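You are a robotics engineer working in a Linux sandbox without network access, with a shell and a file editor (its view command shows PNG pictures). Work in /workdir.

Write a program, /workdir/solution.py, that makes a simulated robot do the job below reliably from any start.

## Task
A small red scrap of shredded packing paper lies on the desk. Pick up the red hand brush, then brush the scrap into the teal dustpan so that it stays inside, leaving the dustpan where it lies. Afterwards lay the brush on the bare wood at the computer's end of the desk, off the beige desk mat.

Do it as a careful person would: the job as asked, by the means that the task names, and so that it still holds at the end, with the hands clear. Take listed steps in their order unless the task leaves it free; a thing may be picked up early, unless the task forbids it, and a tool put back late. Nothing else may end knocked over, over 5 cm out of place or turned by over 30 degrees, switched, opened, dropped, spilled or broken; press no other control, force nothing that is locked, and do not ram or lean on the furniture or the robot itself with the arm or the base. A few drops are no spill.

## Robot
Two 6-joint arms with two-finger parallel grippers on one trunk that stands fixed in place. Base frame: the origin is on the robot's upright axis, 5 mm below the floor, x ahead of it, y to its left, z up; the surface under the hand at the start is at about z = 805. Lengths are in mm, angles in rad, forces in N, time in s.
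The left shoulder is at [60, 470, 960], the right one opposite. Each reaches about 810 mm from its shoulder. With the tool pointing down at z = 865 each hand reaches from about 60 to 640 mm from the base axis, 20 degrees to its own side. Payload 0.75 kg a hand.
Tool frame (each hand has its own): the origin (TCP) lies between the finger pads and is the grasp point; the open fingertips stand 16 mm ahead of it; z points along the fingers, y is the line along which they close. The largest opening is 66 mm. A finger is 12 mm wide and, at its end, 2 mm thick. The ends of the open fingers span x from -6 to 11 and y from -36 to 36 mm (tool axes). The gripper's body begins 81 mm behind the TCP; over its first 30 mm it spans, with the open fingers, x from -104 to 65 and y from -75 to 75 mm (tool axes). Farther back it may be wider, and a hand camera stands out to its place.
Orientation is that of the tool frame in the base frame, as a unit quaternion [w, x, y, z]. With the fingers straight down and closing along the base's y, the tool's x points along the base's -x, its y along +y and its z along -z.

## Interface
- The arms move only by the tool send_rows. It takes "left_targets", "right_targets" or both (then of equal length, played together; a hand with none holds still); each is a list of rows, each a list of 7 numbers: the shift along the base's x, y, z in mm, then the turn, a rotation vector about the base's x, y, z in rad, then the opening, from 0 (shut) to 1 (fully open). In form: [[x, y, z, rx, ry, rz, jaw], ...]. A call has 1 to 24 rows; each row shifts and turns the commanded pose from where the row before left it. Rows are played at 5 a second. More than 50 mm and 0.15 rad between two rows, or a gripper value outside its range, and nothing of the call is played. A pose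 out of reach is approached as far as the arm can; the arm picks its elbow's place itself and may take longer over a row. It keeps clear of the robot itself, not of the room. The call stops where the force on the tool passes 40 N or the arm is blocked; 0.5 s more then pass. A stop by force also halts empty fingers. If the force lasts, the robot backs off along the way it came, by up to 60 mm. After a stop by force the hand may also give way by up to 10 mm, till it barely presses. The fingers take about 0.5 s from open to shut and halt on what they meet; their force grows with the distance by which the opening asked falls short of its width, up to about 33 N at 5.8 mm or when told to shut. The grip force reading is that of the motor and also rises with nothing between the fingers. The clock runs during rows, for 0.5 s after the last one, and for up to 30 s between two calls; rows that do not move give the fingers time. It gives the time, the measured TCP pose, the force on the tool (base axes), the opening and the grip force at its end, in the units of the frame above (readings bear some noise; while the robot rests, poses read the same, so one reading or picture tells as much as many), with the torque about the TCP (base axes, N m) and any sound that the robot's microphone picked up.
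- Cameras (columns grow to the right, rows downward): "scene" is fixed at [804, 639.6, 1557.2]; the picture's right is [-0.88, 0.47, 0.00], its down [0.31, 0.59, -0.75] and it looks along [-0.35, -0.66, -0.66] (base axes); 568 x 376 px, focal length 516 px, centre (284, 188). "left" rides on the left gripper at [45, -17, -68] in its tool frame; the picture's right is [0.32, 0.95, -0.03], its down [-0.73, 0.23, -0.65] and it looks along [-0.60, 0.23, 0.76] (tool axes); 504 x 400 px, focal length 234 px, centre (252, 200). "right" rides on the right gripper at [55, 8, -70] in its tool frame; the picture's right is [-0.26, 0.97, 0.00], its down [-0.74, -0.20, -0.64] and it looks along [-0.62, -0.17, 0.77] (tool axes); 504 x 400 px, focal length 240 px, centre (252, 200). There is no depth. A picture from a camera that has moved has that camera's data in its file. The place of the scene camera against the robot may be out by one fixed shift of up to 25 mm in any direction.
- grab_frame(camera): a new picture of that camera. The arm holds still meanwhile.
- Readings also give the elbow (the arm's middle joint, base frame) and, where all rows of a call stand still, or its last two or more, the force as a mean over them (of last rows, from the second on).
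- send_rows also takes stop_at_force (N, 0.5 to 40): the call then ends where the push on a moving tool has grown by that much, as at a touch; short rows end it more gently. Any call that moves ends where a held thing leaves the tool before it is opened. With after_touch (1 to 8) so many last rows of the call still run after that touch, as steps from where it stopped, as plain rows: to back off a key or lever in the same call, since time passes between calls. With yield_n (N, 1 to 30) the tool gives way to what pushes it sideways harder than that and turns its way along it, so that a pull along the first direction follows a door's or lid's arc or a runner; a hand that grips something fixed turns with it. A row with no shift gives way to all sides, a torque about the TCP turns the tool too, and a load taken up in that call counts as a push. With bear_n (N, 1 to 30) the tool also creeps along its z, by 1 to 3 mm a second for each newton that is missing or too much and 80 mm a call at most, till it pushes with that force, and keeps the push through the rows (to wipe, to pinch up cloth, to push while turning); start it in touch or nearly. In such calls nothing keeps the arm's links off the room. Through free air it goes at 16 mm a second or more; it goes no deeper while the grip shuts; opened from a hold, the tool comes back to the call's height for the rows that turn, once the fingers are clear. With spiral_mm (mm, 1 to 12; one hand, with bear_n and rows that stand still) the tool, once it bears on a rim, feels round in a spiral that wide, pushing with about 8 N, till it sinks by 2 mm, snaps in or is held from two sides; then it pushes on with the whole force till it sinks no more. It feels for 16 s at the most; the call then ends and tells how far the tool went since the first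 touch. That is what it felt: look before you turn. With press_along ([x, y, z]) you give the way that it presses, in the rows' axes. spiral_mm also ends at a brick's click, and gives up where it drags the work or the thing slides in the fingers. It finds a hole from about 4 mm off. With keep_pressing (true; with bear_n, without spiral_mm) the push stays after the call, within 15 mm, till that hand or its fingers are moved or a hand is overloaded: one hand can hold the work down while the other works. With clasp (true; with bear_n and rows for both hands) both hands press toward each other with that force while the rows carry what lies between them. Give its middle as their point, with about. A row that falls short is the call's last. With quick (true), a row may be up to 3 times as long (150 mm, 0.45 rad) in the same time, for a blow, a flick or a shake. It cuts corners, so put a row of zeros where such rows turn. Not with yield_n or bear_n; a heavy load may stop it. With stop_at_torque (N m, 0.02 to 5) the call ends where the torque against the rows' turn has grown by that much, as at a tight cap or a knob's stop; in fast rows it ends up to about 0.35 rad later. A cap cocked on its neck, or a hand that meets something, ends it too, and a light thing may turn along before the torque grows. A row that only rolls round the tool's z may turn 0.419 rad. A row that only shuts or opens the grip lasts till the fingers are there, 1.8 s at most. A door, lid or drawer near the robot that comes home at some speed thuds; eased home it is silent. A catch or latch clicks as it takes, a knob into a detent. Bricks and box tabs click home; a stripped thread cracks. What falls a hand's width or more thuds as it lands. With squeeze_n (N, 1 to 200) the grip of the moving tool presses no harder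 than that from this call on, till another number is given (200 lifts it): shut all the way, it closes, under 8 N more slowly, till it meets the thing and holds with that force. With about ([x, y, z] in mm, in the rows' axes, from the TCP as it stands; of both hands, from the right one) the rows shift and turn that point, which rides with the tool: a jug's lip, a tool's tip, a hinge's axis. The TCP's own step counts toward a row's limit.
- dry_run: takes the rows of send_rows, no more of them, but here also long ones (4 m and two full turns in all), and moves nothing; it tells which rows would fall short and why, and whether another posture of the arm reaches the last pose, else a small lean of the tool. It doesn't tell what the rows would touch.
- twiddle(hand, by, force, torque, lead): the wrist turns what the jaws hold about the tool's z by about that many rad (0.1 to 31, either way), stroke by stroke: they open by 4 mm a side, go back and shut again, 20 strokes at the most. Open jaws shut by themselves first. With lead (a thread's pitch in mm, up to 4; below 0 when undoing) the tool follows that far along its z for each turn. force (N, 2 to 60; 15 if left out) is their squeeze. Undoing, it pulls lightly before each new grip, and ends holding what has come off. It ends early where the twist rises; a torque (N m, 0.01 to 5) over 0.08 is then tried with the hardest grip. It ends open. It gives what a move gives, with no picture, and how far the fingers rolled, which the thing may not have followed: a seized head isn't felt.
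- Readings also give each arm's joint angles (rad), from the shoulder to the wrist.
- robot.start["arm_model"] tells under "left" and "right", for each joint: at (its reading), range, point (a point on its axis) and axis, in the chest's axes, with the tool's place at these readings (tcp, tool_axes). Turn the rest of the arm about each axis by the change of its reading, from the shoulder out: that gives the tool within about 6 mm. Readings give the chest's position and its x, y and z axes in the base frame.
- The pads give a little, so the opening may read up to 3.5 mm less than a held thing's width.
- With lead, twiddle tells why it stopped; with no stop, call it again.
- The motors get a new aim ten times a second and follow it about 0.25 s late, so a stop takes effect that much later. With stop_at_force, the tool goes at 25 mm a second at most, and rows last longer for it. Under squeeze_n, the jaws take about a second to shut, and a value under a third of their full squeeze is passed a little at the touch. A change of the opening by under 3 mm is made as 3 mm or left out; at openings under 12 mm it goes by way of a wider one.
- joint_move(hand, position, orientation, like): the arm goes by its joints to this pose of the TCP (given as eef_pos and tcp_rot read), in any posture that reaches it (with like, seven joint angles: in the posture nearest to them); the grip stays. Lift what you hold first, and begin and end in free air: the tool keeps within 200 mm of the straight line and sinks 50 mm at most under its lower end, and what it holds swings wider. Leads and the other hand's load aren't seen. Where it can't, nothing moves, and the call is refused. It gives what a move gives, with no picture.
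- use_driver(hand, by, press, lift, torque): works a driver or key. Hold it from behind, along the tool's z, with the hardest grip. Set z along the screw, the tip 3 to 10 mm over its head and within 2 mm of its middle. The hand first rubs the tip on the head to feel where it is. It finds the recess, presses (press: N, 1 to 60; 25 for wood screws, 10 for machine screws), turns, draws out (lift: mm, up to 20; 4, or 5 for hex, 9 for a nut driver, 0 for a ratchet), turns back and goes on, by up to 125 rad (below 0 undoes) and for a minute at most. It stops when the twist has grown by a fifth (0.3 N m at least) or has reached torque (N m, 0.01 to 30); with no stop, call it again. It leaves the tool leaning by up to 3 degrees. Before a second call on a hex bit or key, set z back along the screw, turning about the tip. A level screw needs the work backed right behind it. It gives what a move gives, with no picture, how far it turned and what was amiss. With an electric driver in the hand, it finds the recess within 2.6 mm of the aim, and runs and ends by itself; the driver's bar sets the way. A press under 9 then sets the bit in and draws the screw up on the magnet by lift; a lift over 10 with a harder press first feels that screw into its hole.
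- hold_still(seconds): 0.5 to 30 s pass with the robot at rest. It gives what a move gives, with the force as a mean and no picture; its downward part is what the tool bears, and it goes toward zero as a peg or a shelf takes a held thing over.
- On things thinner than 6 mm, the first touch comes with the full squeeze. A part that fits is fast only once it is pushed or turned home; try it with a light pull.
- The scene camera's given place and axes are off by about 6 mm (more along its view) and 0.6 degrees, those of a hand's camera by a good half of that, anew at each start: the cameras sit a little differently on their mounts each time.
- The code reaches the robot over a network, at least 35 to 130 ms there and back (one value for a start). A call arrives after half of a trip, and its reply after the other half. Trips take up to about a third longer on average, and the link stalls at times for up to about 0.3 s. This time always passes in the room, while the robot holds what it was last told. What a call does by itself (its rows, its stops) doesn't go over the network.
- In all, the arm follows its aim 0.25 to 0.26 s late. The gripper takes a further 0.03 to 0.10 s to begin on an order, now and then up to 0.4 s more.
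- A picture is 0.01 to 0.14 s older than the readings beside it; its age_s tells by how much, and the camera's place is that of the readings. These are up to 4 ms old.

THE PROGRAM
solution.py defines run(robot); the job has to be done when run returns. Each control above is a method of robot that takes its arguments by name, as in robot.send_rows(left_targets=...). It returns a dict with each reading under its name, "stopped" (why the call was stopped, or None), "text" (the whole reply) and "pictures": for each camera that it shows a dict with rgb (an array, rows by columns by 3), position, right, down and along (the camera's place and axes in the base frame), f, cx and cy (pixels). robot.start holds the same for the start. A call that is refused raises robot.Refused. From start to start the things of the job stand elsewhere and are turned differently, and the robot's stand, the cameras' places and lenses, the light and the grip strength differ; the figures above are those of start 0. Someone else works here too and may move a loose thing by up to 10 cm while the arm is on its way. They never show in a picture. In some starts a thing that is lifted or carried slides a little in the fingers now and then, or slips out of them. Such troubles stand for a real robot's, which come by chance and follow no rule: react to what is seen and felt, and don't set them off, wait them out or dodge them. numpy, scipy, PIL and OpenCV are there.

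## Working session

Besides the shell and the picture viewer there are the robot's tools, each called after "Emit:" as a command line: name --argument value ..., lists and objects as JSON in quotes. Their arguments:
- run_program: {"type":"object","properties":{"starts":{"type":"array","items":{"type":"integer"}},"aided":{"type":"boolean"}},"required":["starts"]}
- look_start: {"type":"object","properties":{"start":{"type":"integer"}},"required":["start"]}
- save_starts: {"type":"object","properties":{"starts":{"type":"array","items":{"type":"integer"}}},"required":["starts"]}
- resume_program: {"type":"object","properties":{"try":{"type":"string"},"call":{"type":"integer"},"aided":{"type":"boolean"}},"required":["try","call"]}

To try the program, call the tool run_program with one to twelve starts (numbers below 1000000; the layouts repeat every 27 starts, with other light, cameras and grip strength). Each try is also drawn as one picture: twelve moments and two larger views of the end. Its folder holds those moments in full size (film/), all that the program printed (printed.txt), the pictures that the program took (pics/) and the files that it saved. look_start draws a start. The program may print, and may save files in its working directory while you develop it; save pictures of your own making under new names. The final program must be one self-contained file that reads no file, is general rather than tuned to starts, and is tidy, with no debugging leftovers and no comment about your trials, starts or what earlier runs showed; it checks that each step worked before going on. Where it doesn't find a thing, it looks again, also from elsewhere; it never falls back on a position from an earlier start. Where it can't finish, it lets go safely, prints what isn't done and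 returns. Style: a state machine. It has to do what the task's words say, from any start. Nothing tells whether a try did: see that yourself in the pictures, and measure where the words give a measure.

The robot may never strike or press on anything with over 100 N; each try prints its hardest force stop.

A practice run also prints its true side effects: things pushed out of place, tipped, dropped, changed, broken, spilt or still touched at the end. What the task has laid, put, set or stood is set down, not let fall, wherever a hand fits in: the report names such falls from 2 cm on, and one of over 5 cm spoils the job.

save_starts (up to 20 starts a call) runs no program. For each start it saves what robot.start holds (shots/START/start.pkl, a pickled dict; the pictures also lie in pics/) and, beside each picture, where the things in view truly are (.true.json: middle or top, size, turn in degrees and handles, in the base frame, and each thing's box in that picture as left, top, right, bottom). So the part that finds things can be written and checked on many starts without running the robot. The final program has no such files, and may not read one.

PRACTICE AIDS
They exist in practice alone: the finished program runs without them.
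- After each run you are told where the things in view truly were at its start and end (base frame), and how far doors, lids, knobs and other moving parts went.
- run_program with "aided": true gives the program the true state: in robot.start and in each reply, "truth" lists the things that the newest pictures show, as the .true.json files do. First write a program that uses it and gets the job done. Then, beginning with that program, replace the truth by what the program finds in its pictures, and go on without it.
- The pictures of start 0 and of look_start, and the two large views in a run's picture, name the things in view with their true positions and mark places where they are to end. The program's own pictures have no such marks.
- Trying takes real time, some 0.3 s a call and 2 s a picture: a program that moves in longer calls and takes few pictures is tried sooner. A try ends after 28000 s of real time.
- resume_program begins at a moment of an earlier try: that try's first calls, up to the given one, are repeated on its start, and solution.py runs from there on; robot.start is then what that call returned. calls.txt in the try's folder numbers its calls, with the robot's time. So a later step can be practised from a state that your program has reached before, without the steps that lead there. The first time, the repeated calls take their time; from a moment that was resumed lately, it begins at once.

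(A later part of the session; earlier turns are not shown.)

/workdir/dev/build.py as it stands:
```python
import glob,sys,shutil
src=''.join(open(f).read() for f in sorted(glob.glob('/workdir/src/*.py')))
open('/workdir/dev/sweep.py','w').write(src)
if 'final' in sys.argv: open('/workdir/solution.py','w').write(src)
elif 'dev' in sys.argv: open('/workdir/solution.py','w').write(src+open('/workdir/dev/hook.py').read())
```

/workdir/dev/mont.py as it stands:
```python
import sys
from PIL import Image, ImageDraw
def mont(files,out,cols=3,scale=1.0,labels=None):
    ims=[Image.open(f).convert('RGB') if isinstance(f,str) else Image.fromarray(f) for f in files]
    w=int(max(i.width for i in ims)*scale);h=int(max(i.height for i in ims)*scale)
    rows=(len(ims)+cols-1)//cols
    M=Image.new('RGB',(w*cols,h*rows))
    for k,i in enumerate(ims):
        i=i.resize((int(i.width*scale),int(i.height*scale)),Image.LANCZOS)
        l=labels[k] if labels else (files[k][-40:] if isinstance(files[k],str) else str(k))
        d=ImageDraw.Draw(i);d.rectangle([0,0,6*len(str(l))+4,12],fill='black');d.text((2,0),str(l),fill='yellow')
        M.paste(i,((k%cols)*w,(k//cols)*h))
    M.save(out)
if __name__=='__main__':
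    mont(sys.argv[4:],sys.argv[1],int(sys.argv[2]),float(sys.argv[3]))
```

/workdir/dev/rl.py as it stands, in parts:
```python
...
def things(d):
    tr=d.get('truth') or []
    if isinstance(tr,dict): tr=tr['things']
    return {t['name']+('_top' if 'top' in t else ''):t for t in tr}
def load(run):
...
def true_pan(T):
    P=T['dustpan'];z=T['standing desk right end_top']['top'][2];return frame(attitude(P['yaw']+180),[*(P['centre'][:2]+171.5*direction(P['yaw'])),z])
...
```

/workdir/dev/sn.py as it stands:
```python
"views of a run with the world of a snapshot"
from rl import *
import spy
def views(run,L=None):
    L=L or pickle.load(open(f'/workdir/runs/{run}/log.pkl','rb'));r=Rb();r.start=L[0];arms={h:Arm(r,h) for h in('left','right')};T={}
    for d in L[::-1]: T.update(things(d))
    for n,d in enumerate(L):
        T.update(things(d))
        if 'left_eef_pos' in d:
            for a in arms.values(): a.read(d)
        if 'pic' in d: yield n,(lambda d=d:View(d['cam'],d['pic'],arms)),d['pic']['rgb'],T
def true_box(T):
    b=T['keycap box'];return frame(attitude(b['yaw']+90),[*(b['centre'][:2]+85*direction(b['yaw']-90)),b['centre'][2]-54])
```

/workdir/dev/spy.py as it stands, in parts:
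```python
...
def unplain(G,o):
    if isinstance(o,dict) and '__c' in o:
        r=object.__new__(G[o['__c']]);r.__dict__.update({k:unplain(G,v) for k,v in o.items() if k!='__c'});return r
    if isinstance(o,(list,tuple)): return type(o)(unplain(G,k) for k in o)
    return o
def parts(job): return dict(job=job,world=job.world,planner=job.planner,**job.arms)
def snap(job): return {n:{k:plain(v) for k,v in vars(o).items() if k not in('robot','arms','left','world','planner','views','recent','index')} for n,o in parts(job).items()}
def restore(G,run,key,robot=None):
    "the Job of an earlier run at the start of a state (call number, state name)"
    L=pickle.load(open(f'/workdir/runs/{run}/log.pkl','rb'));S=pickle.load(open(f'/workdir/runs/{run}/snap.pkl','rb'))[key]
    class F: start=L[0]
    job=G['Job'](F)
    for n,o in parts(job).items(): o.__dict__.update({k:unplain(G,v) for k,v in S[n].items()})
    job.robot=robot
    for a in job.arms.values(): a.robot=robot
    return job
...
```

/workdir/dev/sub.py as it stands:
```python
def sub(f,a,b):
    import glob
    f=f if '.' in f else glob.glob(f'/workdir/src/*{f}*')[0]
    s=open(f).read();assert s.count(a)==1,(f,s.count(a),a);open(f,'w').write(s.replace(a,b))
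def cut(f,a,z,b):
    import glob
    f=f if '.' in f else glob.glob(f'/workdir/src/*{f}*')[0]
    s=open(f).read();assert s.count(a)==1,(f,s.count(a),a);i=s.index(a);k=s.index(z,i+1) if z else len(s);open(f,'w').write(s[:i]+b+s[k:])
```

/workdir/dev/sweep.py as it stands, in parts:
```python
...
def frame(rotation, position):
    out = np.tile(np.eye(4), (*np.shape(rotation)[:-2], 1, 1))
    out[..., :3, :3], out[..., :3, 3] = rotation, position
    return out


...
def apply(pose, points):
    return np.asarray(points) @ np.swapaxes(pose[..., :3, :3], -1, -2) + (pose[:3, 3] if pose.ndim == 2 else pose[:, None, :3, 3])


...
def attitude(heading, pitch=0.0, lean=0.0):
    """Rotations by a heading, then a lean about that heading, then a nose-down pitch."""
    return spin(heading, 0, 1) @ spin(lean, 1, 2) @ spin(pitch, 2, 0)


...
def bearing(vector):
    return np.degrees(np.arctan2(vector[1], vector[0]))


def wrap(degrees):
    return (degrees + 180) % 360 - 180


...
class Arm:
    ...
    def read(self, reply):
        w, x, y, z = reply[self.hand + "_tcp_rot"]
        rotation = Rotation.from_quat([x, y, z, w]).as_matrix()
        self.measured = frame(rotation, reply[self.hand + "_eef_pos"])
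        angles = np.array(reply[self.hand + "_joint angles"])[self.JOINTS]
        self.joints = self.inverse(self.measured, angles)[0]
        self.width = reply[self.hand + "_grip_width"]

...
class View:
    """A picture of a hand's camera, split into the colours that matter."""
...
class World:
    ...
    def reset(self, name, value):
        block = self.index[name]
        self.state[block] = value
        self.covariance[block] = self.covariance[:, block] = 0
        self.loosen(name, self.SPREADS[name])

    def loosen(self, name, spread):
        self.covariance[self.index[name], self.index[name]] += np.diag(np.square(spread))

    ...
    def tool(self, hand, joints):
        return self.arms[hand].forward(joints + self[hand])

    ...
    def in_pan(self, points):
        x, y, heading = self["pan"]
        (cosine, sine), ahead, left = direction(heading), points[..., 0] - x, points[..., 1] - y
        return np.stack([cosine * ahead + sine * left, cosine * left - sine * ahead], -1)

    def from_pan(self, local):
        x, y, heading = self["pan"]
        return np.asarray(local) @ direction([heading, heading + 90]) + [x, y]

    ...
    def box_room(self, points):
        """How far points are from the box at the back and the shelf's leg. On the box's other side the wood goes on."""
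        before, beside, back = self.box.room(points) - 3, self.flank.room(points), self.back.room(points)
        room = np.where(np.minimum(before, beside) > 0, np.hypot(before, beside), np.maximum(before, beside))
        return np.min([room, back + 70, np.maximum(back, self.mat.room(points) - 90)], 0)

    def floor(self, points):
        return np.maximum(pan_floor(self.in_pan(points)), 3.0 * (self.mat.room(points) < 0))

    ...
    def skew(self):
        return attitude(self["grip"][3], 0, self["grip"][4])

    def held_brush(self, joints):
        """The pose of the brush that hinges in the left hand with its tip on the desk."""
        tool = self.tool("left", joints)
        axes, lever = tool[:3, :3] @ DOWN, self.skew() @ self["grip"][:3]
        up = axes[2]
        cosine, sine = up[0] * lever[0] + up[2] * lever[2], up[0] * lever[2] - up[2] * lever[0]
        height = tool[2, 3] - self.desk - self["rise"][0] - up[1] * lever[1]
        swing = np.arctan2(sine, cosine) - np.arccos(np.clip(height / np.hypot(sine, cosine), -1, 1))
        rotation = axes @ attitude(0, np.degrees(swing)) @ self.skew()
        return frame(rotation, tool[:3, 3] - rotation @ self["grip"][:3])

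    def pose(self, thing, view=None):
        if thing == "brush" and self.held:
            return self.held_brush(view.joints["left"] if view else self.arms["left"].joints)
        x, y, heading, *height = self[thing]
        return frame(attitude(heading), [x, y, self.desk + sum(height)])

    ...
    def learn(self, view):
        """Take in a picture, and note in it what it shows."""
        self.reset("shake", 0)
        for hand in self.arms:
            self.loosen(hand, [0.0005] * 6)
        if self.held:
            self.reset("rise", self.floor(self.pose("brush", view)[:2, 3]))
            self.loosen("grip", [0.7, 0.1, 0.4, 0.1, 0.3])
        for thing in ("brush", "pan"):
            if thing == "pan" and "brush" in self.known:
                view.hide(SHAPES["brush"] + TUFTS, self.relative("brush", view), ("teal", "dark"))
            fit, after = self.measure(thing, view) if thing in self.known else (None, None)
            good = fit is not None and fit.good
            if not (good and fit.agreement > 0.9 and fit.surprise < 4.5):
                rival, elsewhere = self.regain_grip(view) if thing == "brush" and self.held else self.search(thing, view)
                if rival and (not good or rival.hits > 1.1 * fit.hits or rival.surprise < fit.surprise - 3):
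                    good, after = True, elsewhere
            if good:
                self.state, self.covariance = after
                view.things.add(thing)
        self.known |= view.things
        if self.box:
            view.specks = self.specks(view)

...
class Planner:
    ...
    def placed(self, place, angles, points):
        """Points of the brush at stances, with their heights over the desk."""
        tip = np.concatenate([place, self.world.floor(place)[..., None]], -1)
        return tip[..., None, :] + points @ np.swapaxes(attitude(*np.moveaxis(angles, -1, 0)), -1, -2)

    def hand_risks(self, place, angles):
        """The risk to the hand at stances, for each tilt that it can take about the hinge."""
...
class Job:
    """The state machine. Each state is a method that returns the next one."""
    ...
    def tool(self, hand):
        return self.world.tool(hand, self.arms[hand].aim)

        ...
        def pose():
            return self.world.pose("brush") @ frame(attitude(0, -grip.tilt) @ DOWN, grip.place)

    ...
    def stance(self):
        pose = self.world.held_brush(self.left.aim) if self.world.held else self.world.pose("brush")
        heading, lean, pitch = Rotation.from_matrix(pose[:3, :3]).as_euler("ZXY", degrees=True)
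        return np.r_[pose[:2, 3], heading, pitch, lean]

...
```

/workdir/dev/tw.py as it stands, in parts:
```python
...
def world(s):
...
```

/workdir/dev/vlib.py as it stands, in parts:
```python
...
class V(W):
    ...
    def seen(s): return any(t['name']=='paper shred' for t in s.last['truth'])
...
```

View /workdir/runs/061_start482/film.png

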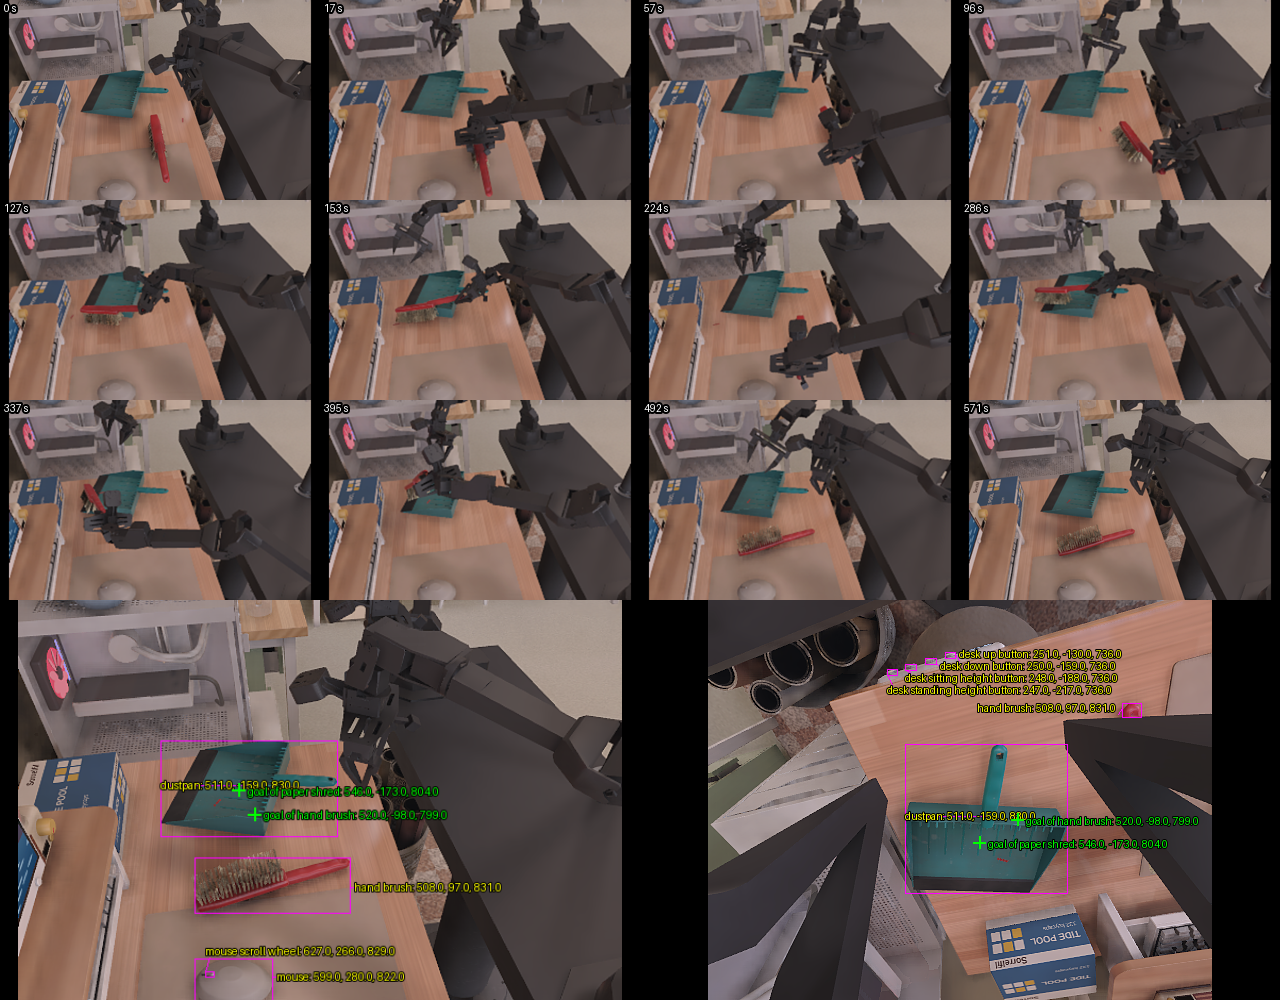

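```bash
cd /workdir/dev; cat pc.py rl.py; python pc.py 1.3 3 061_start482:173,181,183; python - <<'EOF'
from rl import *
L=pickle.load(open('../runs/061_start482/log.pkl','rb'))
for n in range(168,184):
    d=L[n];B=things(d).get('hand brush')
    print(n,d['call'][0],d.get('left_grip_width'),d.get('left_eef_pos'),B and {k:(np.round(v).tolist() if k!='name' else '') for k,v in B.items() if k in('centre','size','yaw','tilt')})
EOF
```

```text
"montage by spy call number: pc.py scale cols run:n,n,n run:n ..."
import numpy as np,cv2,sys,pickle
ims=[]
for a in sys.argv[3:]:
    r,ns=a.split(':');L=pickle.load(open(f'/workdir/runs/{r}/log.pkl','rb'))
    for n in ns.split(','):
        im=cv2.resize(np.asarray(next(d for d in L[int(n):] if 'pic' in d)['pic']['rgb'],np.uint8)[...,::-1],(504,400));cv2.putText(im,r.split('start')[1]+':'+n,(2,18),0,.7,(0,255,255),2);ims.append(im)
c=int(sys.argv[2]);ims+=[ims[0]*0]*(-len(ims)%c);k=float(sys.argv[1])
cv2.imwrite('/workdir/dev/m.png',cv2.resize(np.vstack([np.hstack(ims[i:i+c]) for i in range(0,len(ims),c)]),None,fx=k,fy=k,interpolation=cv2.INTER_AREA))
"replay logs"
import sys,pickle;sys.path.insert(0,'/workdir/dev')
import sweep
from sweep import *
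from mont import mont
np.set_printoptions(precision=1,suppress=True,linewidth=200)
class Rb: pass
def things(d):
    tr=d.get('truth') or []
    if isinstance(tr,dict): tr=tr['things']
    return {t['name']+('_top' if 'top' in t else ''):t for t in tr}
def load(run):
    L=pickle.load(open(f'/workdir/runs/{run}/log.pkl','rb'));st=int(run.split('start')[1])
    r=Rb();r.start=L[0];arms={h:Arm(r,h) for h in('left','right')};V=[];T={}
    for d in L:
        T.update(things(d))
        if 'left_eef_pos' in d: last=d
        pics={d['cam']:d['pic']} if 'pic' in d else d.get('pictures') or {}
        for c,p in pics.items():
            if c=='scene': continue
            for a in arms.values(): a.read(last)
            v=View(c,p,arms);v.T=dict(T);v.raw=p['rgb'];v.width=last['left_grip_width'];V.append(v)
    return arms,V
def true_pan(T):
    P=T['dustpan'];z=T['standing desk right end_top']['top'][2];return frame(attitude(P['yaw']+180),[*(P['centre'][:2]+171.5*direction(P['yaw'])),z])
def true_brush(T):
    B=T['hand brush'];return frame(attitude(B['yaw']),[*(B['centre'][:2]+138*direction(B['yaw'])),B['centre'][2]-39])
def draw(v,poses):
    im=cv2.resize(v.raw,None,fx=2,fy=2)
    for c,col in(('teal',(0,255,0)),('red',(255,255,0))):
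        for p in v.outlines[c][0]: cv2.circle(im,tuple((p*2+.5).round().astype(int)),1,col,-1)
    for n,P in poses.items():
        for c,k in SHAPES[n]: cv2.polylines(im,[cv2.convexHull((v.project(apply(P,k))*2+.5).round().astype(np.int32))],True,(255,0,255),1)
    return im
def errs(w,T,held=False):
    o=[]
    for n,f in(('pan',true_pan),('brush',true_brush)):
        if n in w.known and not(held and n=='brush'):
            d=difference(w.pose(n),f(T));o.append(np.r_[d[:3],np.degrees(d[5])].round(1))
    return o
def edge_errs(w,T):
    D=T['standing desk right end_top'];R=attitude(D['yaw']+90)[:2,:2];P=lambda x,y:np.array(D['top'][:2])+R@[x,y]
    sh=w.pose('pan')@np.linalg.inv(true_pan(T));P2=lambda x,y:apply(sh,[*P(x,y),D['top'][2]])
    return np.array([w.front.room(P2(-262,-100)),w.front.room(P2(-262,200)),w.mat.room(P2(-190,220)),w.mat.room(P2(200,220)),w.back.room(P2(250,-50)),w.back.room(P2(250,100))]).round()
168 send_rows 21.4 [410.8, 220.7, 882.5] {'centre': [386.0, 114.0, 846.0], 'size': [284.0, 36.0, 78.0], 'yaw': -102.0, 'tilt': 5}
169 grab_frame None None {'centre': [386.0, 114.0, 846.0], 'size': [284.0, 36.0, 78.0], 'yaw': -102.0, 'tilt': 5}
170 send_rows 21.4 [410.8, 220.5, 882.8] {'centre': [386.0, 114.0, 846.0], 'size': [284.0, 36.0, 78.0], 'yaw': -102.0, 'tilt': 5}
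171 send_rows 21.4 [404.8, 185.8, 883.0] {'centre': [478.0, 106.0, 845.0], 'size': [284.0, 36.0, 78.0], 'yaw': -44.0, 'tilt': 12}
172 send_rows 21.4 [408.7, 56.3, 875.7] {'centre': [514.0, 42.0, 844.0], 'size': [284.0, 36.0, 78.0], 'yaw': -2.0, 'tilt': 11}
173 grab_frame None None {'centre': [515.0, 42.0, 844.0], 'size': [284.0, 36.0, 78.0], 'yaw': -2.0, 'tilt': 11}
174 send_rows 21.4 [408.4, 55.4, 870.9] {'centre': [514.0, 42.0, 841.0], 'size': [284.0, 36.0, 78.0], 'yaw': -2.0, 'tilt': 8}
175 send_rows 21.4 [409.0, 55.1, 871.2] {'centre': [515.0, 41.0, 841.0], 'size': [284.0, 36.0, 78.0], 'yaw': -2.0, 'tilt': 8}
176 send_rows 26.4 [410.1, 55.6, 871.5] {'centre': [518.0, 43.0, 835.0], 'size': [284.0, 36.0, 78.0], 'yaw': 3.0, 'tilt': 25}
177 send_rows 33.4 [410.9, 55.4, 872.9] {'centre': [508.0, 97.0, 831.0], 'size': [284.0, 36.0, 78.0], 'yaw': 9.0, 'tilt': 177}
178 send_rows 41.3 [411.9, 54.6, 873.2] {'centre': [508.0, 97.0, 831.0], 'size': [284.0, 36.0, 78.0], 'yaw': 9.0, 'tilt': 177}
179 send_rows 66.0 [412.4, 54.9, 873.4] {'centre': [508.0, 97.0, 831.0], 'size': [284.0, 36.0, 78.0], 'yaw': 9.0, 'tilt': 177}
180 send_rows 66.0 [409.9, 56.3, 935.8] {'centre': [508.0, 97.0, 831.0], 'size': [284.0, 36.0, 78.0], 'yaw': 9.0, 'tilt': 177}
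181 grab_frame None None {'centre': [508.0, 97.0, 831.0], 'size': [284.0, 36.0, 78.0], 'yaw': 9.0, 'tilt': 177}
182 send_rows 66.0 [409.9, 55.4, 1004.4] {'centre': [508.0, 97.0, 831.0], 'size': [284.0, 36.0, 78.0], 'yaw': 9.0, 'tilt': 177}
183 grab_frame None None {'centre': [508.0, 97.0, 831.0], 'size': [284.0, 36.0, 78.0], 'yaw': 9.0, 'tilt': 177}
```

View /workdir/dev/m.png

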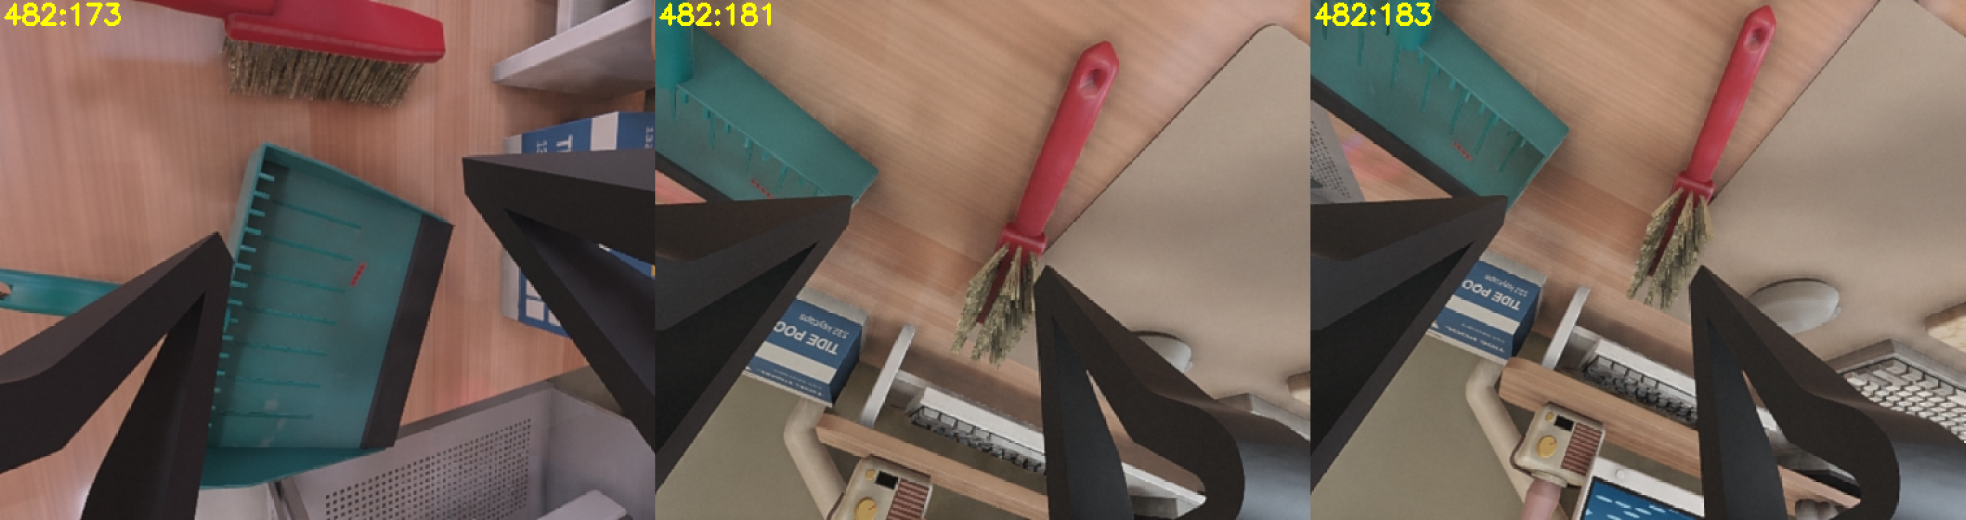

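```bash
cd /workdir/dev; cat > e53.py <<'EOF'
"true tilt against the model's, by state"
from sn import *
for run in sys.argv[1:]:
    L=pickle.load(open(f'../runs/{run}/log.pkl','rb'));S=pickle.load(open(f'../runs/{run}/snap.pkl','rb'));seen=set()
    class F: start=L[0]
    j=Job(F)
    for key in S:
        if key[0] in seen or key[1] not in('approach','sweep','cross_lip','uncover','lay_down','inspect'): continue
        seen.add(key[0])
        for n,o in spy.parts(j).items(): o.__dict__.update({k:spy.unplain(vars(sweep),v) for k,v in S[key][n].items()})
        w=j.world;B=things(L[key[0]]).get('hand brush')
        P=w.held_brush(j.left.joints)
        print(key,'st',j.stance()[2:].round(),'tilt %.0f'%np.degrees(np.arccos(P[2,2])),B and B['tilt'],'grip',w['grip'].round(),'off',(w['left']*1e3).round(),'w',j.left.width)
EOF
python e53.py 061_start482 060_start418 | sed 's/\. / /g; s/  */ /g'
```

```text
(26, 'approach') st [-93 11 0.] tilt 11 10 grip [-254 -0 62 -0 0.] off [ 2 -3 -2 -2 -27 76.] w 21.4
(32, 'sweep') st [-84 -1 0.] tilt 1 2 grip [-252 -0 62 -0 1.] off [ 3 -8 6 -2 -29 78.] w 21.4
(38, 'approach') st [-84 11 28.] tilt 31 30 grip [-252 -0 62 -0 1.] off [ 5 -13 7 -2 -26 84.] w 21.4
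(41, 'sweep') st [-26 -3 -10.] tilt 11 5 grip [-243 -1 70 1 -9.] off [ 5 -13 6 -1 -25 85.] w 21.7
(49, 'approach') st [-28 12 3.] tilt 12 13 grip [-247 0 65 -0 -0.] off [ 6 -19 12 -0 -26 86.] w 21.4
(53, 'sweep') st [-24 -3 0.] tilt 3 4 grip [-247 0 64 0 0.] off [ 4 -17 11 0 -25 85.] w 21.4
(75, 'uncover') st [-25 28 2.] tilt 27 27 grip [-251 -1 60 -1 2.] off [ 5 -12 9 -1 -28 90.] w 21.4
(83, 'approach') st [-102 5 0.] tilt 5 5 grip [-249 -0 60 -1 3.] off [ 3 -12 10 -1 -30 92.] w 21.6
(87, 'sweep') st [-70 12 1.] tilt 13 13 grip [-251 -0 60 -1 3.] off [ 4 -13 11 -2 -28 93.] w 21.4
(94, 'approach') st [-70 12 -0.] tilt 12 12 grip [-251 -0 60 -1 4.] off [ 4 -13 11 -1 -28 93.] w 21.4
(100, 'sweep') st [-38 -1 -0.] tilt 1 3 grip [-250 -0 61 -1 4.] off [ 5 -13 12 -1 -28 93.] w 21.6
(106, 'approach') st [-38 19 22.] tilt 27 26 grip [-251 -0 61 -1 3.] off [ 4 -12 12 -1 -28 93.] w 21.4
(109, 'cross_lip') st [-81 3 32.] tilt 32 30 grip [-251 0 61 -1 3.] off [ 4 -11 11 -1 -28 93.] w 21.4
(117, 'sweep') st [-80 9 20.] tilt 22 21 grip [-251 0 60 -1 3.] off [ 4 -12 11 -0 -28 93.] w 21.6
(124, 'approach') st [-81 14 17.] tilt 22 21 grip [-252 0 60 -1 2.] off [ 4 -11 13 -1 -28 95.] w 21.6
(128, 'sweep') st [-50 3 0.] tilt 3 3 grip [-252 0 61 -1 3.] off [ 4 -10 13 -1 -27 96.] w 21.6
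(154, 'uncover') st [-75 29 0.] tilt 28 29 grip [-254 -0 62 -1 4.] off [ 4 -11 11 -2 -27 95.] w 21.8
(169, 'lay_down') st [-104 4 7.] tilt 7 5 grip [-248 1 67 -2 10.] off [ 4 -12 15 -2 -27 94.] w 21.6
(180, 'inspect') st [-3 0 0.] tilt 17 177 grip [-246 1 68 -2 8.] off [ 4 -12 14 -2 -27 94.] w 66.0
(23, 'approach') st [-94 11 0.] tilt 10 10 grip [-253 -0 64 -0 0.] off [-20 -1 2 49 14 2.] w 21.2
(29, 'sweep') st [-84 -2 0.] tilt 1 1 grip [-251 -1 65 -1 1.] off [-22 -6 10 50 13 4.] w 21.6
(35, 'approach') st [-83 6 28.] tilt 29 28 grip [-250 -1 64 -0 1.] off [-20 -8 11 49 13 6.] w 21.6
(38, 'sweep') st [-14 13 -1.] tilt 12 11 grip [-252 0 65 -0 -0.] off [-28 -9 15 52 15 -1.] w 21.6
(45, 'approach') st [-14 11 0.] tilt 12 12 grip [-255 -0 66 -1 -1.] off [-29 -9 18 53 11 4.] w 21.6
(48, 'sweep') st [-72 12 0.] tilt 12 13 grip [-256 -1 65 -1 -1.] off [-25 -9 17 52 14 6.] w 21.6
(55, 'approach') st [-72 12 -0.] tilt 12 13 grip [-257 -1 65 -1 -1.] off [-26 -11 19 53 13 6.] w 21.6
(58, 'cross_lip') st [-67 3 32.] tilt 32 32 grip [-256 -1 64 -1 -1.] off [-25 -10 19 53 13 5.] w 21.6
(65, 'sweep') st [-66 10 20.] tilt 22 23 grip [-256 -1 64 -1 -1.] off [-25 -10 19 53 13 4.] w 21.6
(73, 'approach') st [-67 20 -0.] tilt 21 22 grip [-257 -1 63 -1 -1.] off [-24 -10 17 54 15 7.] w 21.6
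(76, 'cross_lip') st [-65 14 1.] tilt 14 15 grip [-258 -1 62 -1 -0.] off [-24 -11 17 54 15 6.] w 21.6
(83, 'sweep') st [-65 15 22.] tilt 26 27 grip [-257 -1 62 -1 -0.] off [-24 -11 17 54 16 6.] w 21.6
(91, 'lay_down') st [-65 28 0.] tilt 30 30 grip [-257 -1 61 -1 1.] off [-23 -10 17 54 16 7.] w 21.6
(108, 'inspect') st [-3 0 0.] tilt 18 90 grip [-255 0 63 -1 -0.] off [-23 -11 18 54 16 3.] w 65.9
```

```bash
cd /workdir/dev; cat > e54.py <<'EOF'
"true tilt against the model's with and without the grip's lean"
from sn import *
import glob
for f in sorted(glob.glob('../runs/*/snap.pkl')):
    run=f.split('/')[2]
    L=pickle.load(open(f'../runs/{run}/log.pkl','rb'));S=pickle.load(open(f,'rb'));seen=set()
    class F: start=L[0]
    try: j=Job(F)
    except Exception: continue
    o=[];E=[]
    for key in S:
        if key[0] in seen or not S[key]['world']['held']: continue
        seen.add(key[0])
        for n,ob in spy.parts(j).items(): ob.__dict__.update({k:spy.unplain(vars(sweep),v) for k,v in S[key][n].items()})
        w=j.world;B=things(L[key[0]]).get('hand brush')
        if not B or len(w.state)!=w.index['rise'].stop: continue
        t=lambda:np.degrees(np.arccos(w.held_brush(j.left.joints)[2,2]))
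        a=t();g=w['grip'][4];w['grip'][4]=0;b=t();E.append((a-B['tilt'],b-B['tilt']))
        if max(abs(a-B['tilt']),abs(b-B['tilt']))>3.9 or abs(g)>5: o.append('%d:g%d %d/%d/T%d w%.1f z%d'%(key[0],g,a,b,B['tilt'],j.left.width,w['grip'][2]))
    if E: print(run[:3],run[9:],np.sqrt(np.mean(np.square(E),0)),*o[:7],sep='|')
EOF
python e54.py; grep -c slid ../runs/06[01]*/spy.txt | cut -d/ -f3,4 | sed 's/.spy.txt//' | tr '\n' ' '
```

```text
054|353|[1.8 1.3]|44:g1 0/1/T6 w21.9 z62|52:g0 1/1/T5 w21.7 z63|125:g3 34/37/T38 w21.7 z60
054|364|[1.4 1.5]|65:g0 26/26/T31 w21.6 z65
054|367|[1.2 1.4]|57:g0 1/0/T5 w21.8 z61
054|370|[0.4 0.6]
054|374|[1.6 1.1]|57:g2 28/25/T24 w21.6 z62|59:g2 0/2/T5 w21.9 z62
054|375|[1.  0.8]
055|378|[0.9 0.7]
055|382|[0.9 0.7]
055|389|[1.8 0.8]
055|392|[1. 1.]
055|393|[1.  0.8]
055|395|[1.6 1. ]
055|396|[0.6 0.9]
055|398|[0.8 0.6]
055|399|[0.4 0.4]
055|404|[0.8 0.6]
056|380|[0.8 1. ]
056|381|[1.5 1. ]
056|391|[2.6 1.1]|47:g11 16/11/T12 w21.6 z63|48:g11 2/14/T13 w21.6 z63|55:g7 11/14/T15 w21.4 z62|56:g7 11/14/T14 w21.4 z62|57:g5 12/14/T14 w21.4 z61|59:g5 27/22/T23 w21.6 z61|64:g5 25/20/T22 w21.6 z61
056|394|[2.2 1.2]|93:g12 9/6/T8 w25.4 z65|98:g12 2/10/T10 w21.4 z65|99:g12 7/12/T14 w21.4 z65|103:g5 14/17/T14 w21.4 z56|107:g5 5/5/T3 w21.4 z56
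056|397|[1.2 0.4]
056|401|[1.7 1.8]|70:g0 0/0/T7 w21.9 z64
056|402|[1.1 0.8]
056|403|[3.6 1.6]|47:g10 3/11/T12 w21.9 z66|49:g10 5/11/T12 w21.9 z67|53:g10 23/33/T38 w21.8 z67|167:g0 7/7/T12 w19.0 z59
059|407|[1.4 0.9]|42:g-6 11/15/T16 w21.5 z72|43:g-6 10/12/T13 w21.5 z72
059|408|[1.2 1.2]
059|418|[1.  0.8]
059|421|[1.4 0.9]
059|424|[0.5 0.4]
059|428|[0.5 0.4]
059|429|[1.9 1. ]|113:g3 1/4/T7 w21.7 z67|118:g4 24/20/T20 w21.6 z67
059|430|[0.4 0.5]
060|378|[1.7 1.3]
060|407|[0.9 0.8]
060|418|[1.1 1.1]
060|429|[1.5 0.7]
061|433|[1.2 1.1]
061|435|[1.1 1.1]
061|436|[1.4 1.4]|28:g0 0/0/T5 w21.8 z64
061|439|[1.1 0.8]
061|443|[1.6 1. ]
061|455|[2.  1.1]|99:g3 0/3/T7 w21.9 z63|100:g3 2/4/T7 w21.9 z62
061|457|[0.6 0.4]
061|462|[1.1 0.8]
061|482|[1.7 1.3]|41:g-8 10/3/T5 w21.7 z69|169:g10 7/5/T5 w21.6 z67
061|484|[2.  0.8]|56:g-10 23/13/T14 w21.8 z67|57:g-6 18/12/T14 w21.8 z68
060_start378:1 060_start407:3 060_start418:0 060_start429:1 061_start433:1 061_start435:1 061_start436:1 061_start439:0 061_start443:2 061_start455:1 061_start457:4 061_start462:1 061_start482:7 061_start484:2 
```

```bash
cd /workdir/dev; cat replay.py; grep -n 'skew\|"grip"' ../src/*.py | cut -c1-150
```

```text
"runs a try's own program against its log, so that the spy writes snap.pkl"
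import sys,pickle,os,tempfile,shutil
def one(run):
    d=f'/workdir/runs/{run}';L=pickle.load(open(d+'/log.pkl','rb'));it=iter(L[1:])
    class R:
        start=L[0]
        class Refused(Exception): pass
        def __getattr__(s,n):
            def g(**k):
                o=dict(next(it));assert o['call'][0]==n,(n,o['call'][0])
                if 'pic' in o: o['pictures']={o['cam']:o['pic']}
                return o
            return g
    t=tempfile.mkdtemp();os.chdir(t);G={'__name__':'__main__'};exec(open(d+'/solution.py').read(),G);G['run'](R());shutil.copy('snap.pkl',d)
if __name__=='__main__':
    for r in sys.argv[1:]: one(r)
../src/30_world.py:81:        "grip": [4, 1.5, 3, 1.0, 2.0],          # the TCP in the brush's frame, its skew and lean
../src/30_world.py:151:    def skew(self):
../src/30_world.py:152:        return attitude(self["grip"][3], 0, self["grip"][4])
../src/30_world.py:157:        axes, lever = tool[:3, :3] @ DOWN, self.skew() @ self["grip"][:3]
../src/30_world.py:162:        rotation = axes @ attitude(0, np.degrees(swing)) @ self.skew()
../src/30_world.py:163:        return frame(rotation, tool[:3, 3] - rotation @ self["grip"][:3])
../src/30_world.py:232:        self.loosen("grip", [10, 1.5, 5, 2, 8])
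../src/30_world.py:244:            self.loosen("grip", [0.7, 0.1, 0.4, 0.1, 0.3])
../src/30_world.py:305:        support, edge = max((wood.edge(bearing(self.back.inward) + skew, -60, 60, (-110, 110))
../src/30_world.py:306:                             for skew in np.arange(-20, 20.1, 0.5)), key=lambda entry: entry[0])
../src/40_plan.py:109:        tcp = self.placed(place, angles, world["grip"][None, :3])
../src/40_plan.py:124:        rotation = attitude(*stance[2:]) @ self.world.skew().T @ attitude(0, -stance[3] - tilt) @ DOWN
../src/40_plan.py:125:        return raised(frame(rotation, self.placed(stance[:2], stance[2:], self.world["grip"][None, :3])[0]), self.world.desk)
../src/40_plan.py:203:        skew = np.maximum(np.abs(wrap(heading - axis)) - 90, 0)
../src/40_plan.py:204:        at_lip = (0.4 * np.maximum(pitch - 4, 0) + pitch * skew / 70 + np.maximum(skew - 25, 0) ** 2 / 60
../src/50_job.py:306:        self.world.reset("grip", [tcp[0], 0, tcp[2], 0, 0])
../src/50_job.py:349:        if (np.abs(self.world["grip"][:3] - self.HANDLE.place) > [16, 8, 12]).any():
../src/50_job.py:452:            self.world.loosen("grip", [6, 1, 4, 1, 2])
```

```bash
cd /workdir/dev; cp sweep.py old_061.py; cat > ed.py <<'EOF'
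from sub import *
sub('world','''        "grip": [4, 1.5, 3, 1.0, 2.0],          # the TCP in the brush's frame, its skew and lean
''','''        "grip": [4, 1, 3],                      # the TCP in the brush's frame
''')
cut('world','    def skew(self):','    def held_brush','')
sub('world','self.skew() @ self["grip"][:3]','self["grip"]')
sub('world','''np.degrees(swing)) @ self.skew()
        return frame(rotation, tool[:3, 3] - rotation @ self["grip"][:3])
''','''np.degrees(swing))
        return frame(rotation, tool[:3, 3] - rotation @ lever)

    def rest_brush(self, joints):
        """Expect the held brush to rest on its tip, or on its heel if the handle is pressed down."""
        self.reset("rise", self.floor(self.held_brush(joints)[:2, 3]))
        heel = apply(self.held_brush(joints), [-150, 0, -1.5])
        sunk = self.desk + self.floor(heel) - heel[2]
        if sunk > -2:
            self["rise"][0] += 2.5 * max(sunk, 0)
            self.loosen("rise", [6])
''')
sub('world','''            self.reset("rise", self.floor(self.pose("brush", view)[:2, 3]))
            self.loosen("grip", [0.7, 0.1, 0.4, 0.1, 0.3])
''','''            self.rest_brush(view.joints["left"])
            self.loosen("grip", [0.7, 0.1, 0.4])
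''')
sub('world','[10, 1.5, 5, 2, 8]','[10, 1, 5]')
sub('plan','''tcp = self.placed(place, angles, world["grip"][None, :3])''','''tcp = self.placed(place, angles, world["grip"][None])''')
sub('plan',''' @ self.world.skew().T @''',''' @''')
sub('plan','self.world["grip"][None, :3]','self.world["grip"][None]')
sub('job','[tcp[0], 0, tcp[2], 0, 0]','[tcp[0], 0, tcp[2]]')
sub('job','self.world["grip"][:3] - self.HANDLE','self.world["grip"] - self.HANDLE')
sub('job','[6, 1, 4, 1, 2]','[6, 1, 4]')
sub('spy.py','''    job.robot=robot
''','''    w=job.world;k=w.index['grip'].stop
    if len(w.state)>w.index['rise'].stop: w.state=np.delete(w.state,[k,k+1]);w.covariance=np.delete(np.delete(w.covariance,[k,k+1],0),[k,k+1],1)
    job.robot=robot
''')
EOF
python ed.py; python build.py; cat > e55.py <<'EOF'
"filter over the logged pictures while the brush is held: errors against the truth"
from sn import *
import importlib
M=importlib.import_module(sys.argv[1])
for run in sys.argv[2:]:
    L=pickle.load(open(f'../runs/{run}/log.pkl','rb'));S=pickle.load(open(f'../runs/{run}/snap.pkl','rb'))
    key=[k for k in S if k[1]=='find_scrap'][0];j=spy.restore(vars(M),run,key);w=j.world;T={};E=[];slid=[];rg=w.regain_grip
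    def regain(v):
        r=rg(v)
        if r[0]: slid.append(n)
        return r
    w.regain_grip=regain
    for d in L[:key[0]+1]: T.update(things(d))
    N=0;G=[]
    for n in range(key[0]+1,len(L)):
        d=L[n];T.update(things(d))
        if 'left_eef_pos' in d:
            for a in j.arms.values(): a.read(d)
        if j.left.width>25: break
        if 'pic' not in d: continue
        v=M.View(d['cam'],d['pic'],j.arms);w.box,b=None,w.box;w.learn(v);w.box=b;N+=1;B=things(d).get('hand brush');G.append(w['grip'][:3].copy())
        if B and 'brush' in v.things:
            P=np.linalg.inv(w.pose('pan'))@w.pose('brush',v);tp=true_pan(T)
            e=apply(P,[-138,0,39])-apply(np.linalg.inv(tp),B['centre'])
            E.append([*(e@attitude(bearing(P[:,0]))),wrap(bearing(P[:,0])-B['yaw']+bearing(tp[:,0])),np.degrees(np.arccos(P[2,2]))-B['tilt']])
    print(run[9:],len(E),N,'slid',len(slid),'rms',np.sqrt(np.mean(np.square(E),0)),'max',np.abs(E).max(0).round(),'grip sd',np.std(G,0))
EOF
R="061_start482 061_start484 061_start443 061_start455 060_start407 059_start429"; (python e55.py old_061 $R > a.txt & python e55.py sweep $R > b.txt; wait); cat a.txt b.txt
```

```text
482 47 49 slid 8 rms [2.2 2.3 1.6 0.8 2. ] max [8. 5. 6. 1. 8.] grip sd [2.5 0.4 2.4]
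484 47 60 slid 2 rms [1.6 2.2 1.6 0.5 1.2] max [5. 7. 4. 2. 5.] grip sd [2.7 0.5 3.3]
443 14 14 slid 2 rms [1.4 2.3 1.2 0.5 1.5] max [2. 4. 2. 1. 2.] grip sd [0.8 0.4 0.7]
455 28 31 slid 1 rms [2.3 1.6 1.  0.5 1.6] max [6. 3. 2. 1. 4.] grip sd [2.6 0.9 1.8]
407 30 30 slid 4 rms [2.2 3.  3.6 0.6 0.9] max [ 5. 10.  8.  1.  2.] grip sd [1.3 0.4 1.4]
429 34 34 slid 2 rms [2.3 2.2 3.2 1.4 1.8] max [7. 6. 9. 5. 4.] grip sd [1.1 0.7 0.7]
482 46 49 slid 3 rms [1.4 1.6 1.9 0.5 0.8] max [3. 3. 4. 1. 2.] grip sd [1.3 0.4 1. ]
484 46 60 slid 3 rms [1.5 2.  1.6 0.6 0.6] max [4. 8. 5. 1. 2.] grip sd [1.8 0.5 3.5]
443 14 14 slid 2 rms [1.5 2.1 1.1 0.4 0.5] max [2. 4. 2. 1. 1.] grip sd [0.9 0.6 0.6]
455 28 31 slid 1 rms [2.1 1.8 1.3 0.5 0.6] max [5. 3. 4. 1. 1.] grip sd [2.4 0.9 1.6]
407 30 30 slid 4 rms [2.6 2.9 3.9 0.6 0.7] max [ 6. 10.  8.  1.  2.] grip sd [1.3 0.4 1.3]
429 34 34 slid 1 rms [2.5 2.4 3.4 1.6 1. ] max [ 7.  5. 10.  5.  2.] grip sd [1.2 0.5 1.5]
```

```bash
cd /workdir/dev; cat > e50.py <<'EOF'
from sn import *
for run,n in(('061_start435',58),('061_start462',57),('061_start455',48),('061_start482',49),('061_start484',97),('061_start457',47),('060_start418',45)):
    j=spy.restore(vars(sweep),run,(n,'approach'));w=j.world;p=j.planner
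    print(run,int(run[-3:])%27,'pan',w['pan'].round(),'gaps',w.box_room(w.from_pan([[0,-160],[0,-120],[0,-60],[0,0],[0,60]])).round(),'S',w.in_pan(j.scrap.place).round(),round((bearing(j.scrap.half)-w['pan'][2])%180))
    hs=np.arange(-120,0,1.)
    for u in(-22,):
      o=[]
      for lean in(15,22,30):
        o.append([int(hs[np.argmax(p.hand_risks(w.from_pan([u,v])[None],np.c_[hs,hs*0+4,hs*0+lean]).min(-1)<3)]-wrap(w['pan'][2]+90)) for v in(-90,-60,-30,0,40)])
      print('   u',u,*o)
EOF
python e50.py; sed -n 52,60p ../runs/061_start435/calls.txt | cut -c1-100; sed -n '/APPROACH @58/,/APPROACH @73/p' ../runs/061_start435/spy.txt
```

```text
061_start435 3 pan [ 741. -170. -184.] gaps [37. 38. 40. 43. 83.] S [ -13. -162.] 89
   u -22 [19, 20, 21, 23, 27] [16, 17, 18, 21, 24] [12, 13, 15, 17, 21]
061_start462 3 pan [ 741. -177. -184.] gaps [36. 37. 39. 41. 81.] S [ -14. -152.] 76
   u -22 [19, 20, 22, 24, 28] [17, 18, 19, 21, 25] [12, 14, 16, 18, 22]
061_start455 23 pan [ 671. -224.  159.] gaps [ 43.  51.  62.  86. 134.] S [ -22. -165.] 85
   u -22 [32, 32, 32, 33, 34] [29, 29, 30, 30, 32] [25, 25, 26, 27, 28]
061_start482 23 pan [ 671. -221.  159.] gaps [ 42.  50.  61.  86. 134.] S [ -16. -152.] 83
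   u -22 [33, 33, 34, 34, 36] [30, 30, 31, 32, 34] [26, 26, 27, 28, 30]
061_start484 25 pan [ 709. -170. -179.] gaps [26. 31. 37. 43. 60.] S [  -8. -148.] 56
   u -22 [9, 10, 11, 13, 16] [6, 7, 8, 10, 14] [1, 3, 4, 6, 10]
061_start457 25 pan [ 719. -162. -179.] gaps [24. 28. 33. 38. 50.] S [ 184. -176.] 5
   u -22 [11, 12, 13, 15, 19] [8, 9, 10, 12, 17] [4, 5, 7, 9, 13]
060_start418 13 pan [ 677. -245.  171.] gaps [ 65.  70.  77.  84. 113.] S [ -15. -160.] 85
   u -22 [20, 21, 22, 24, 29] [17, 18, 20, 22, 26] [13, 14, 16, 18, 33]
52 98.8 s send_rows
53 103.2 s send_rows
54 103.2 s grab_frame
55 105.3 s send_rows
56 105.5 s grab_frame
57 107.8 s send_rows
58 107.9 s grab_frame
59 114.0 s send_rows
60 119.4 s send_rows
APPROACH @58 t107
    plan 42.9 2.6s | phi-22/-22 h-70 p12-12 r15 ->[-15 -84] +2
    drag 60 to -12 -193 -70 12 0 err -2 4 0 1 0
AIM @60 t119
    pic 62 r bp br(103 0.96 3.0) pa(149 0.88 1.6) found-pa(149 0.88 1.4) sc[-12 -163 L24 c0.39 d380]
SWEEP @62 t121
    drag 63 to -12 -194 -70 12 0 err 1 -4 0 -1 -1
    drag 64 to -15 -94 -70 12 0 err -3 2 0 0 0
    pic 65 r bp br(151 0.96 1.7) pa(145 0.85 0.9) found-pa(144 0.85 0.7) sc[-23 -82 L15 c0.39 d371]
WITHDRAW @65 t125
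    drag 66 to -14 -154 -70 12 0 err 2 -4 0 -1 0
FIND_SCRAP @66 t127
    pic 67 r bp br(130 1.00 0.8) pa(148 0.87 0.8) found-pa(148 0.87 0.8) sc[-21 -85 L24 c0.46 d370]
   -> S[-21 -85]  TRUE S[-21 -85 a120 t0] dpan[0 0 0] berr[-2 -1 z2 y-0.9] gap 39/39 grip[-255 1 63 0 2] w21.6
APPROACH @67 t127
    plan 19.6 0.7s | phi-88/-88 h-61 p2-14 r11 ->[38 -45] +1
    drag 69 to -39 -76 -62 2 0 err 3 -4 -1 -1 0
AIM @69 t139
    pic 70 r bp br(146 0.99 1.0) pa(144 0.86 0.6) found-pa(144 0.86 2.5) sc[-34 -51 L16 c0.46 d376]
    pic 73 r bp br(97 0.98 0.8) pa(61 1.00 2.7) sc[-33 -54 L25 c0.47 d361]
FIND_SCRAP @73 t149
   -> S[-33 -54]  TRUE S[-32 -50 a121 t0] dpan[0 0 1] berr[1 -4 z1 y1.3] gap 38/52 grip[-256 1 63 0 2] w21.6
APPROACH @73 t149
```

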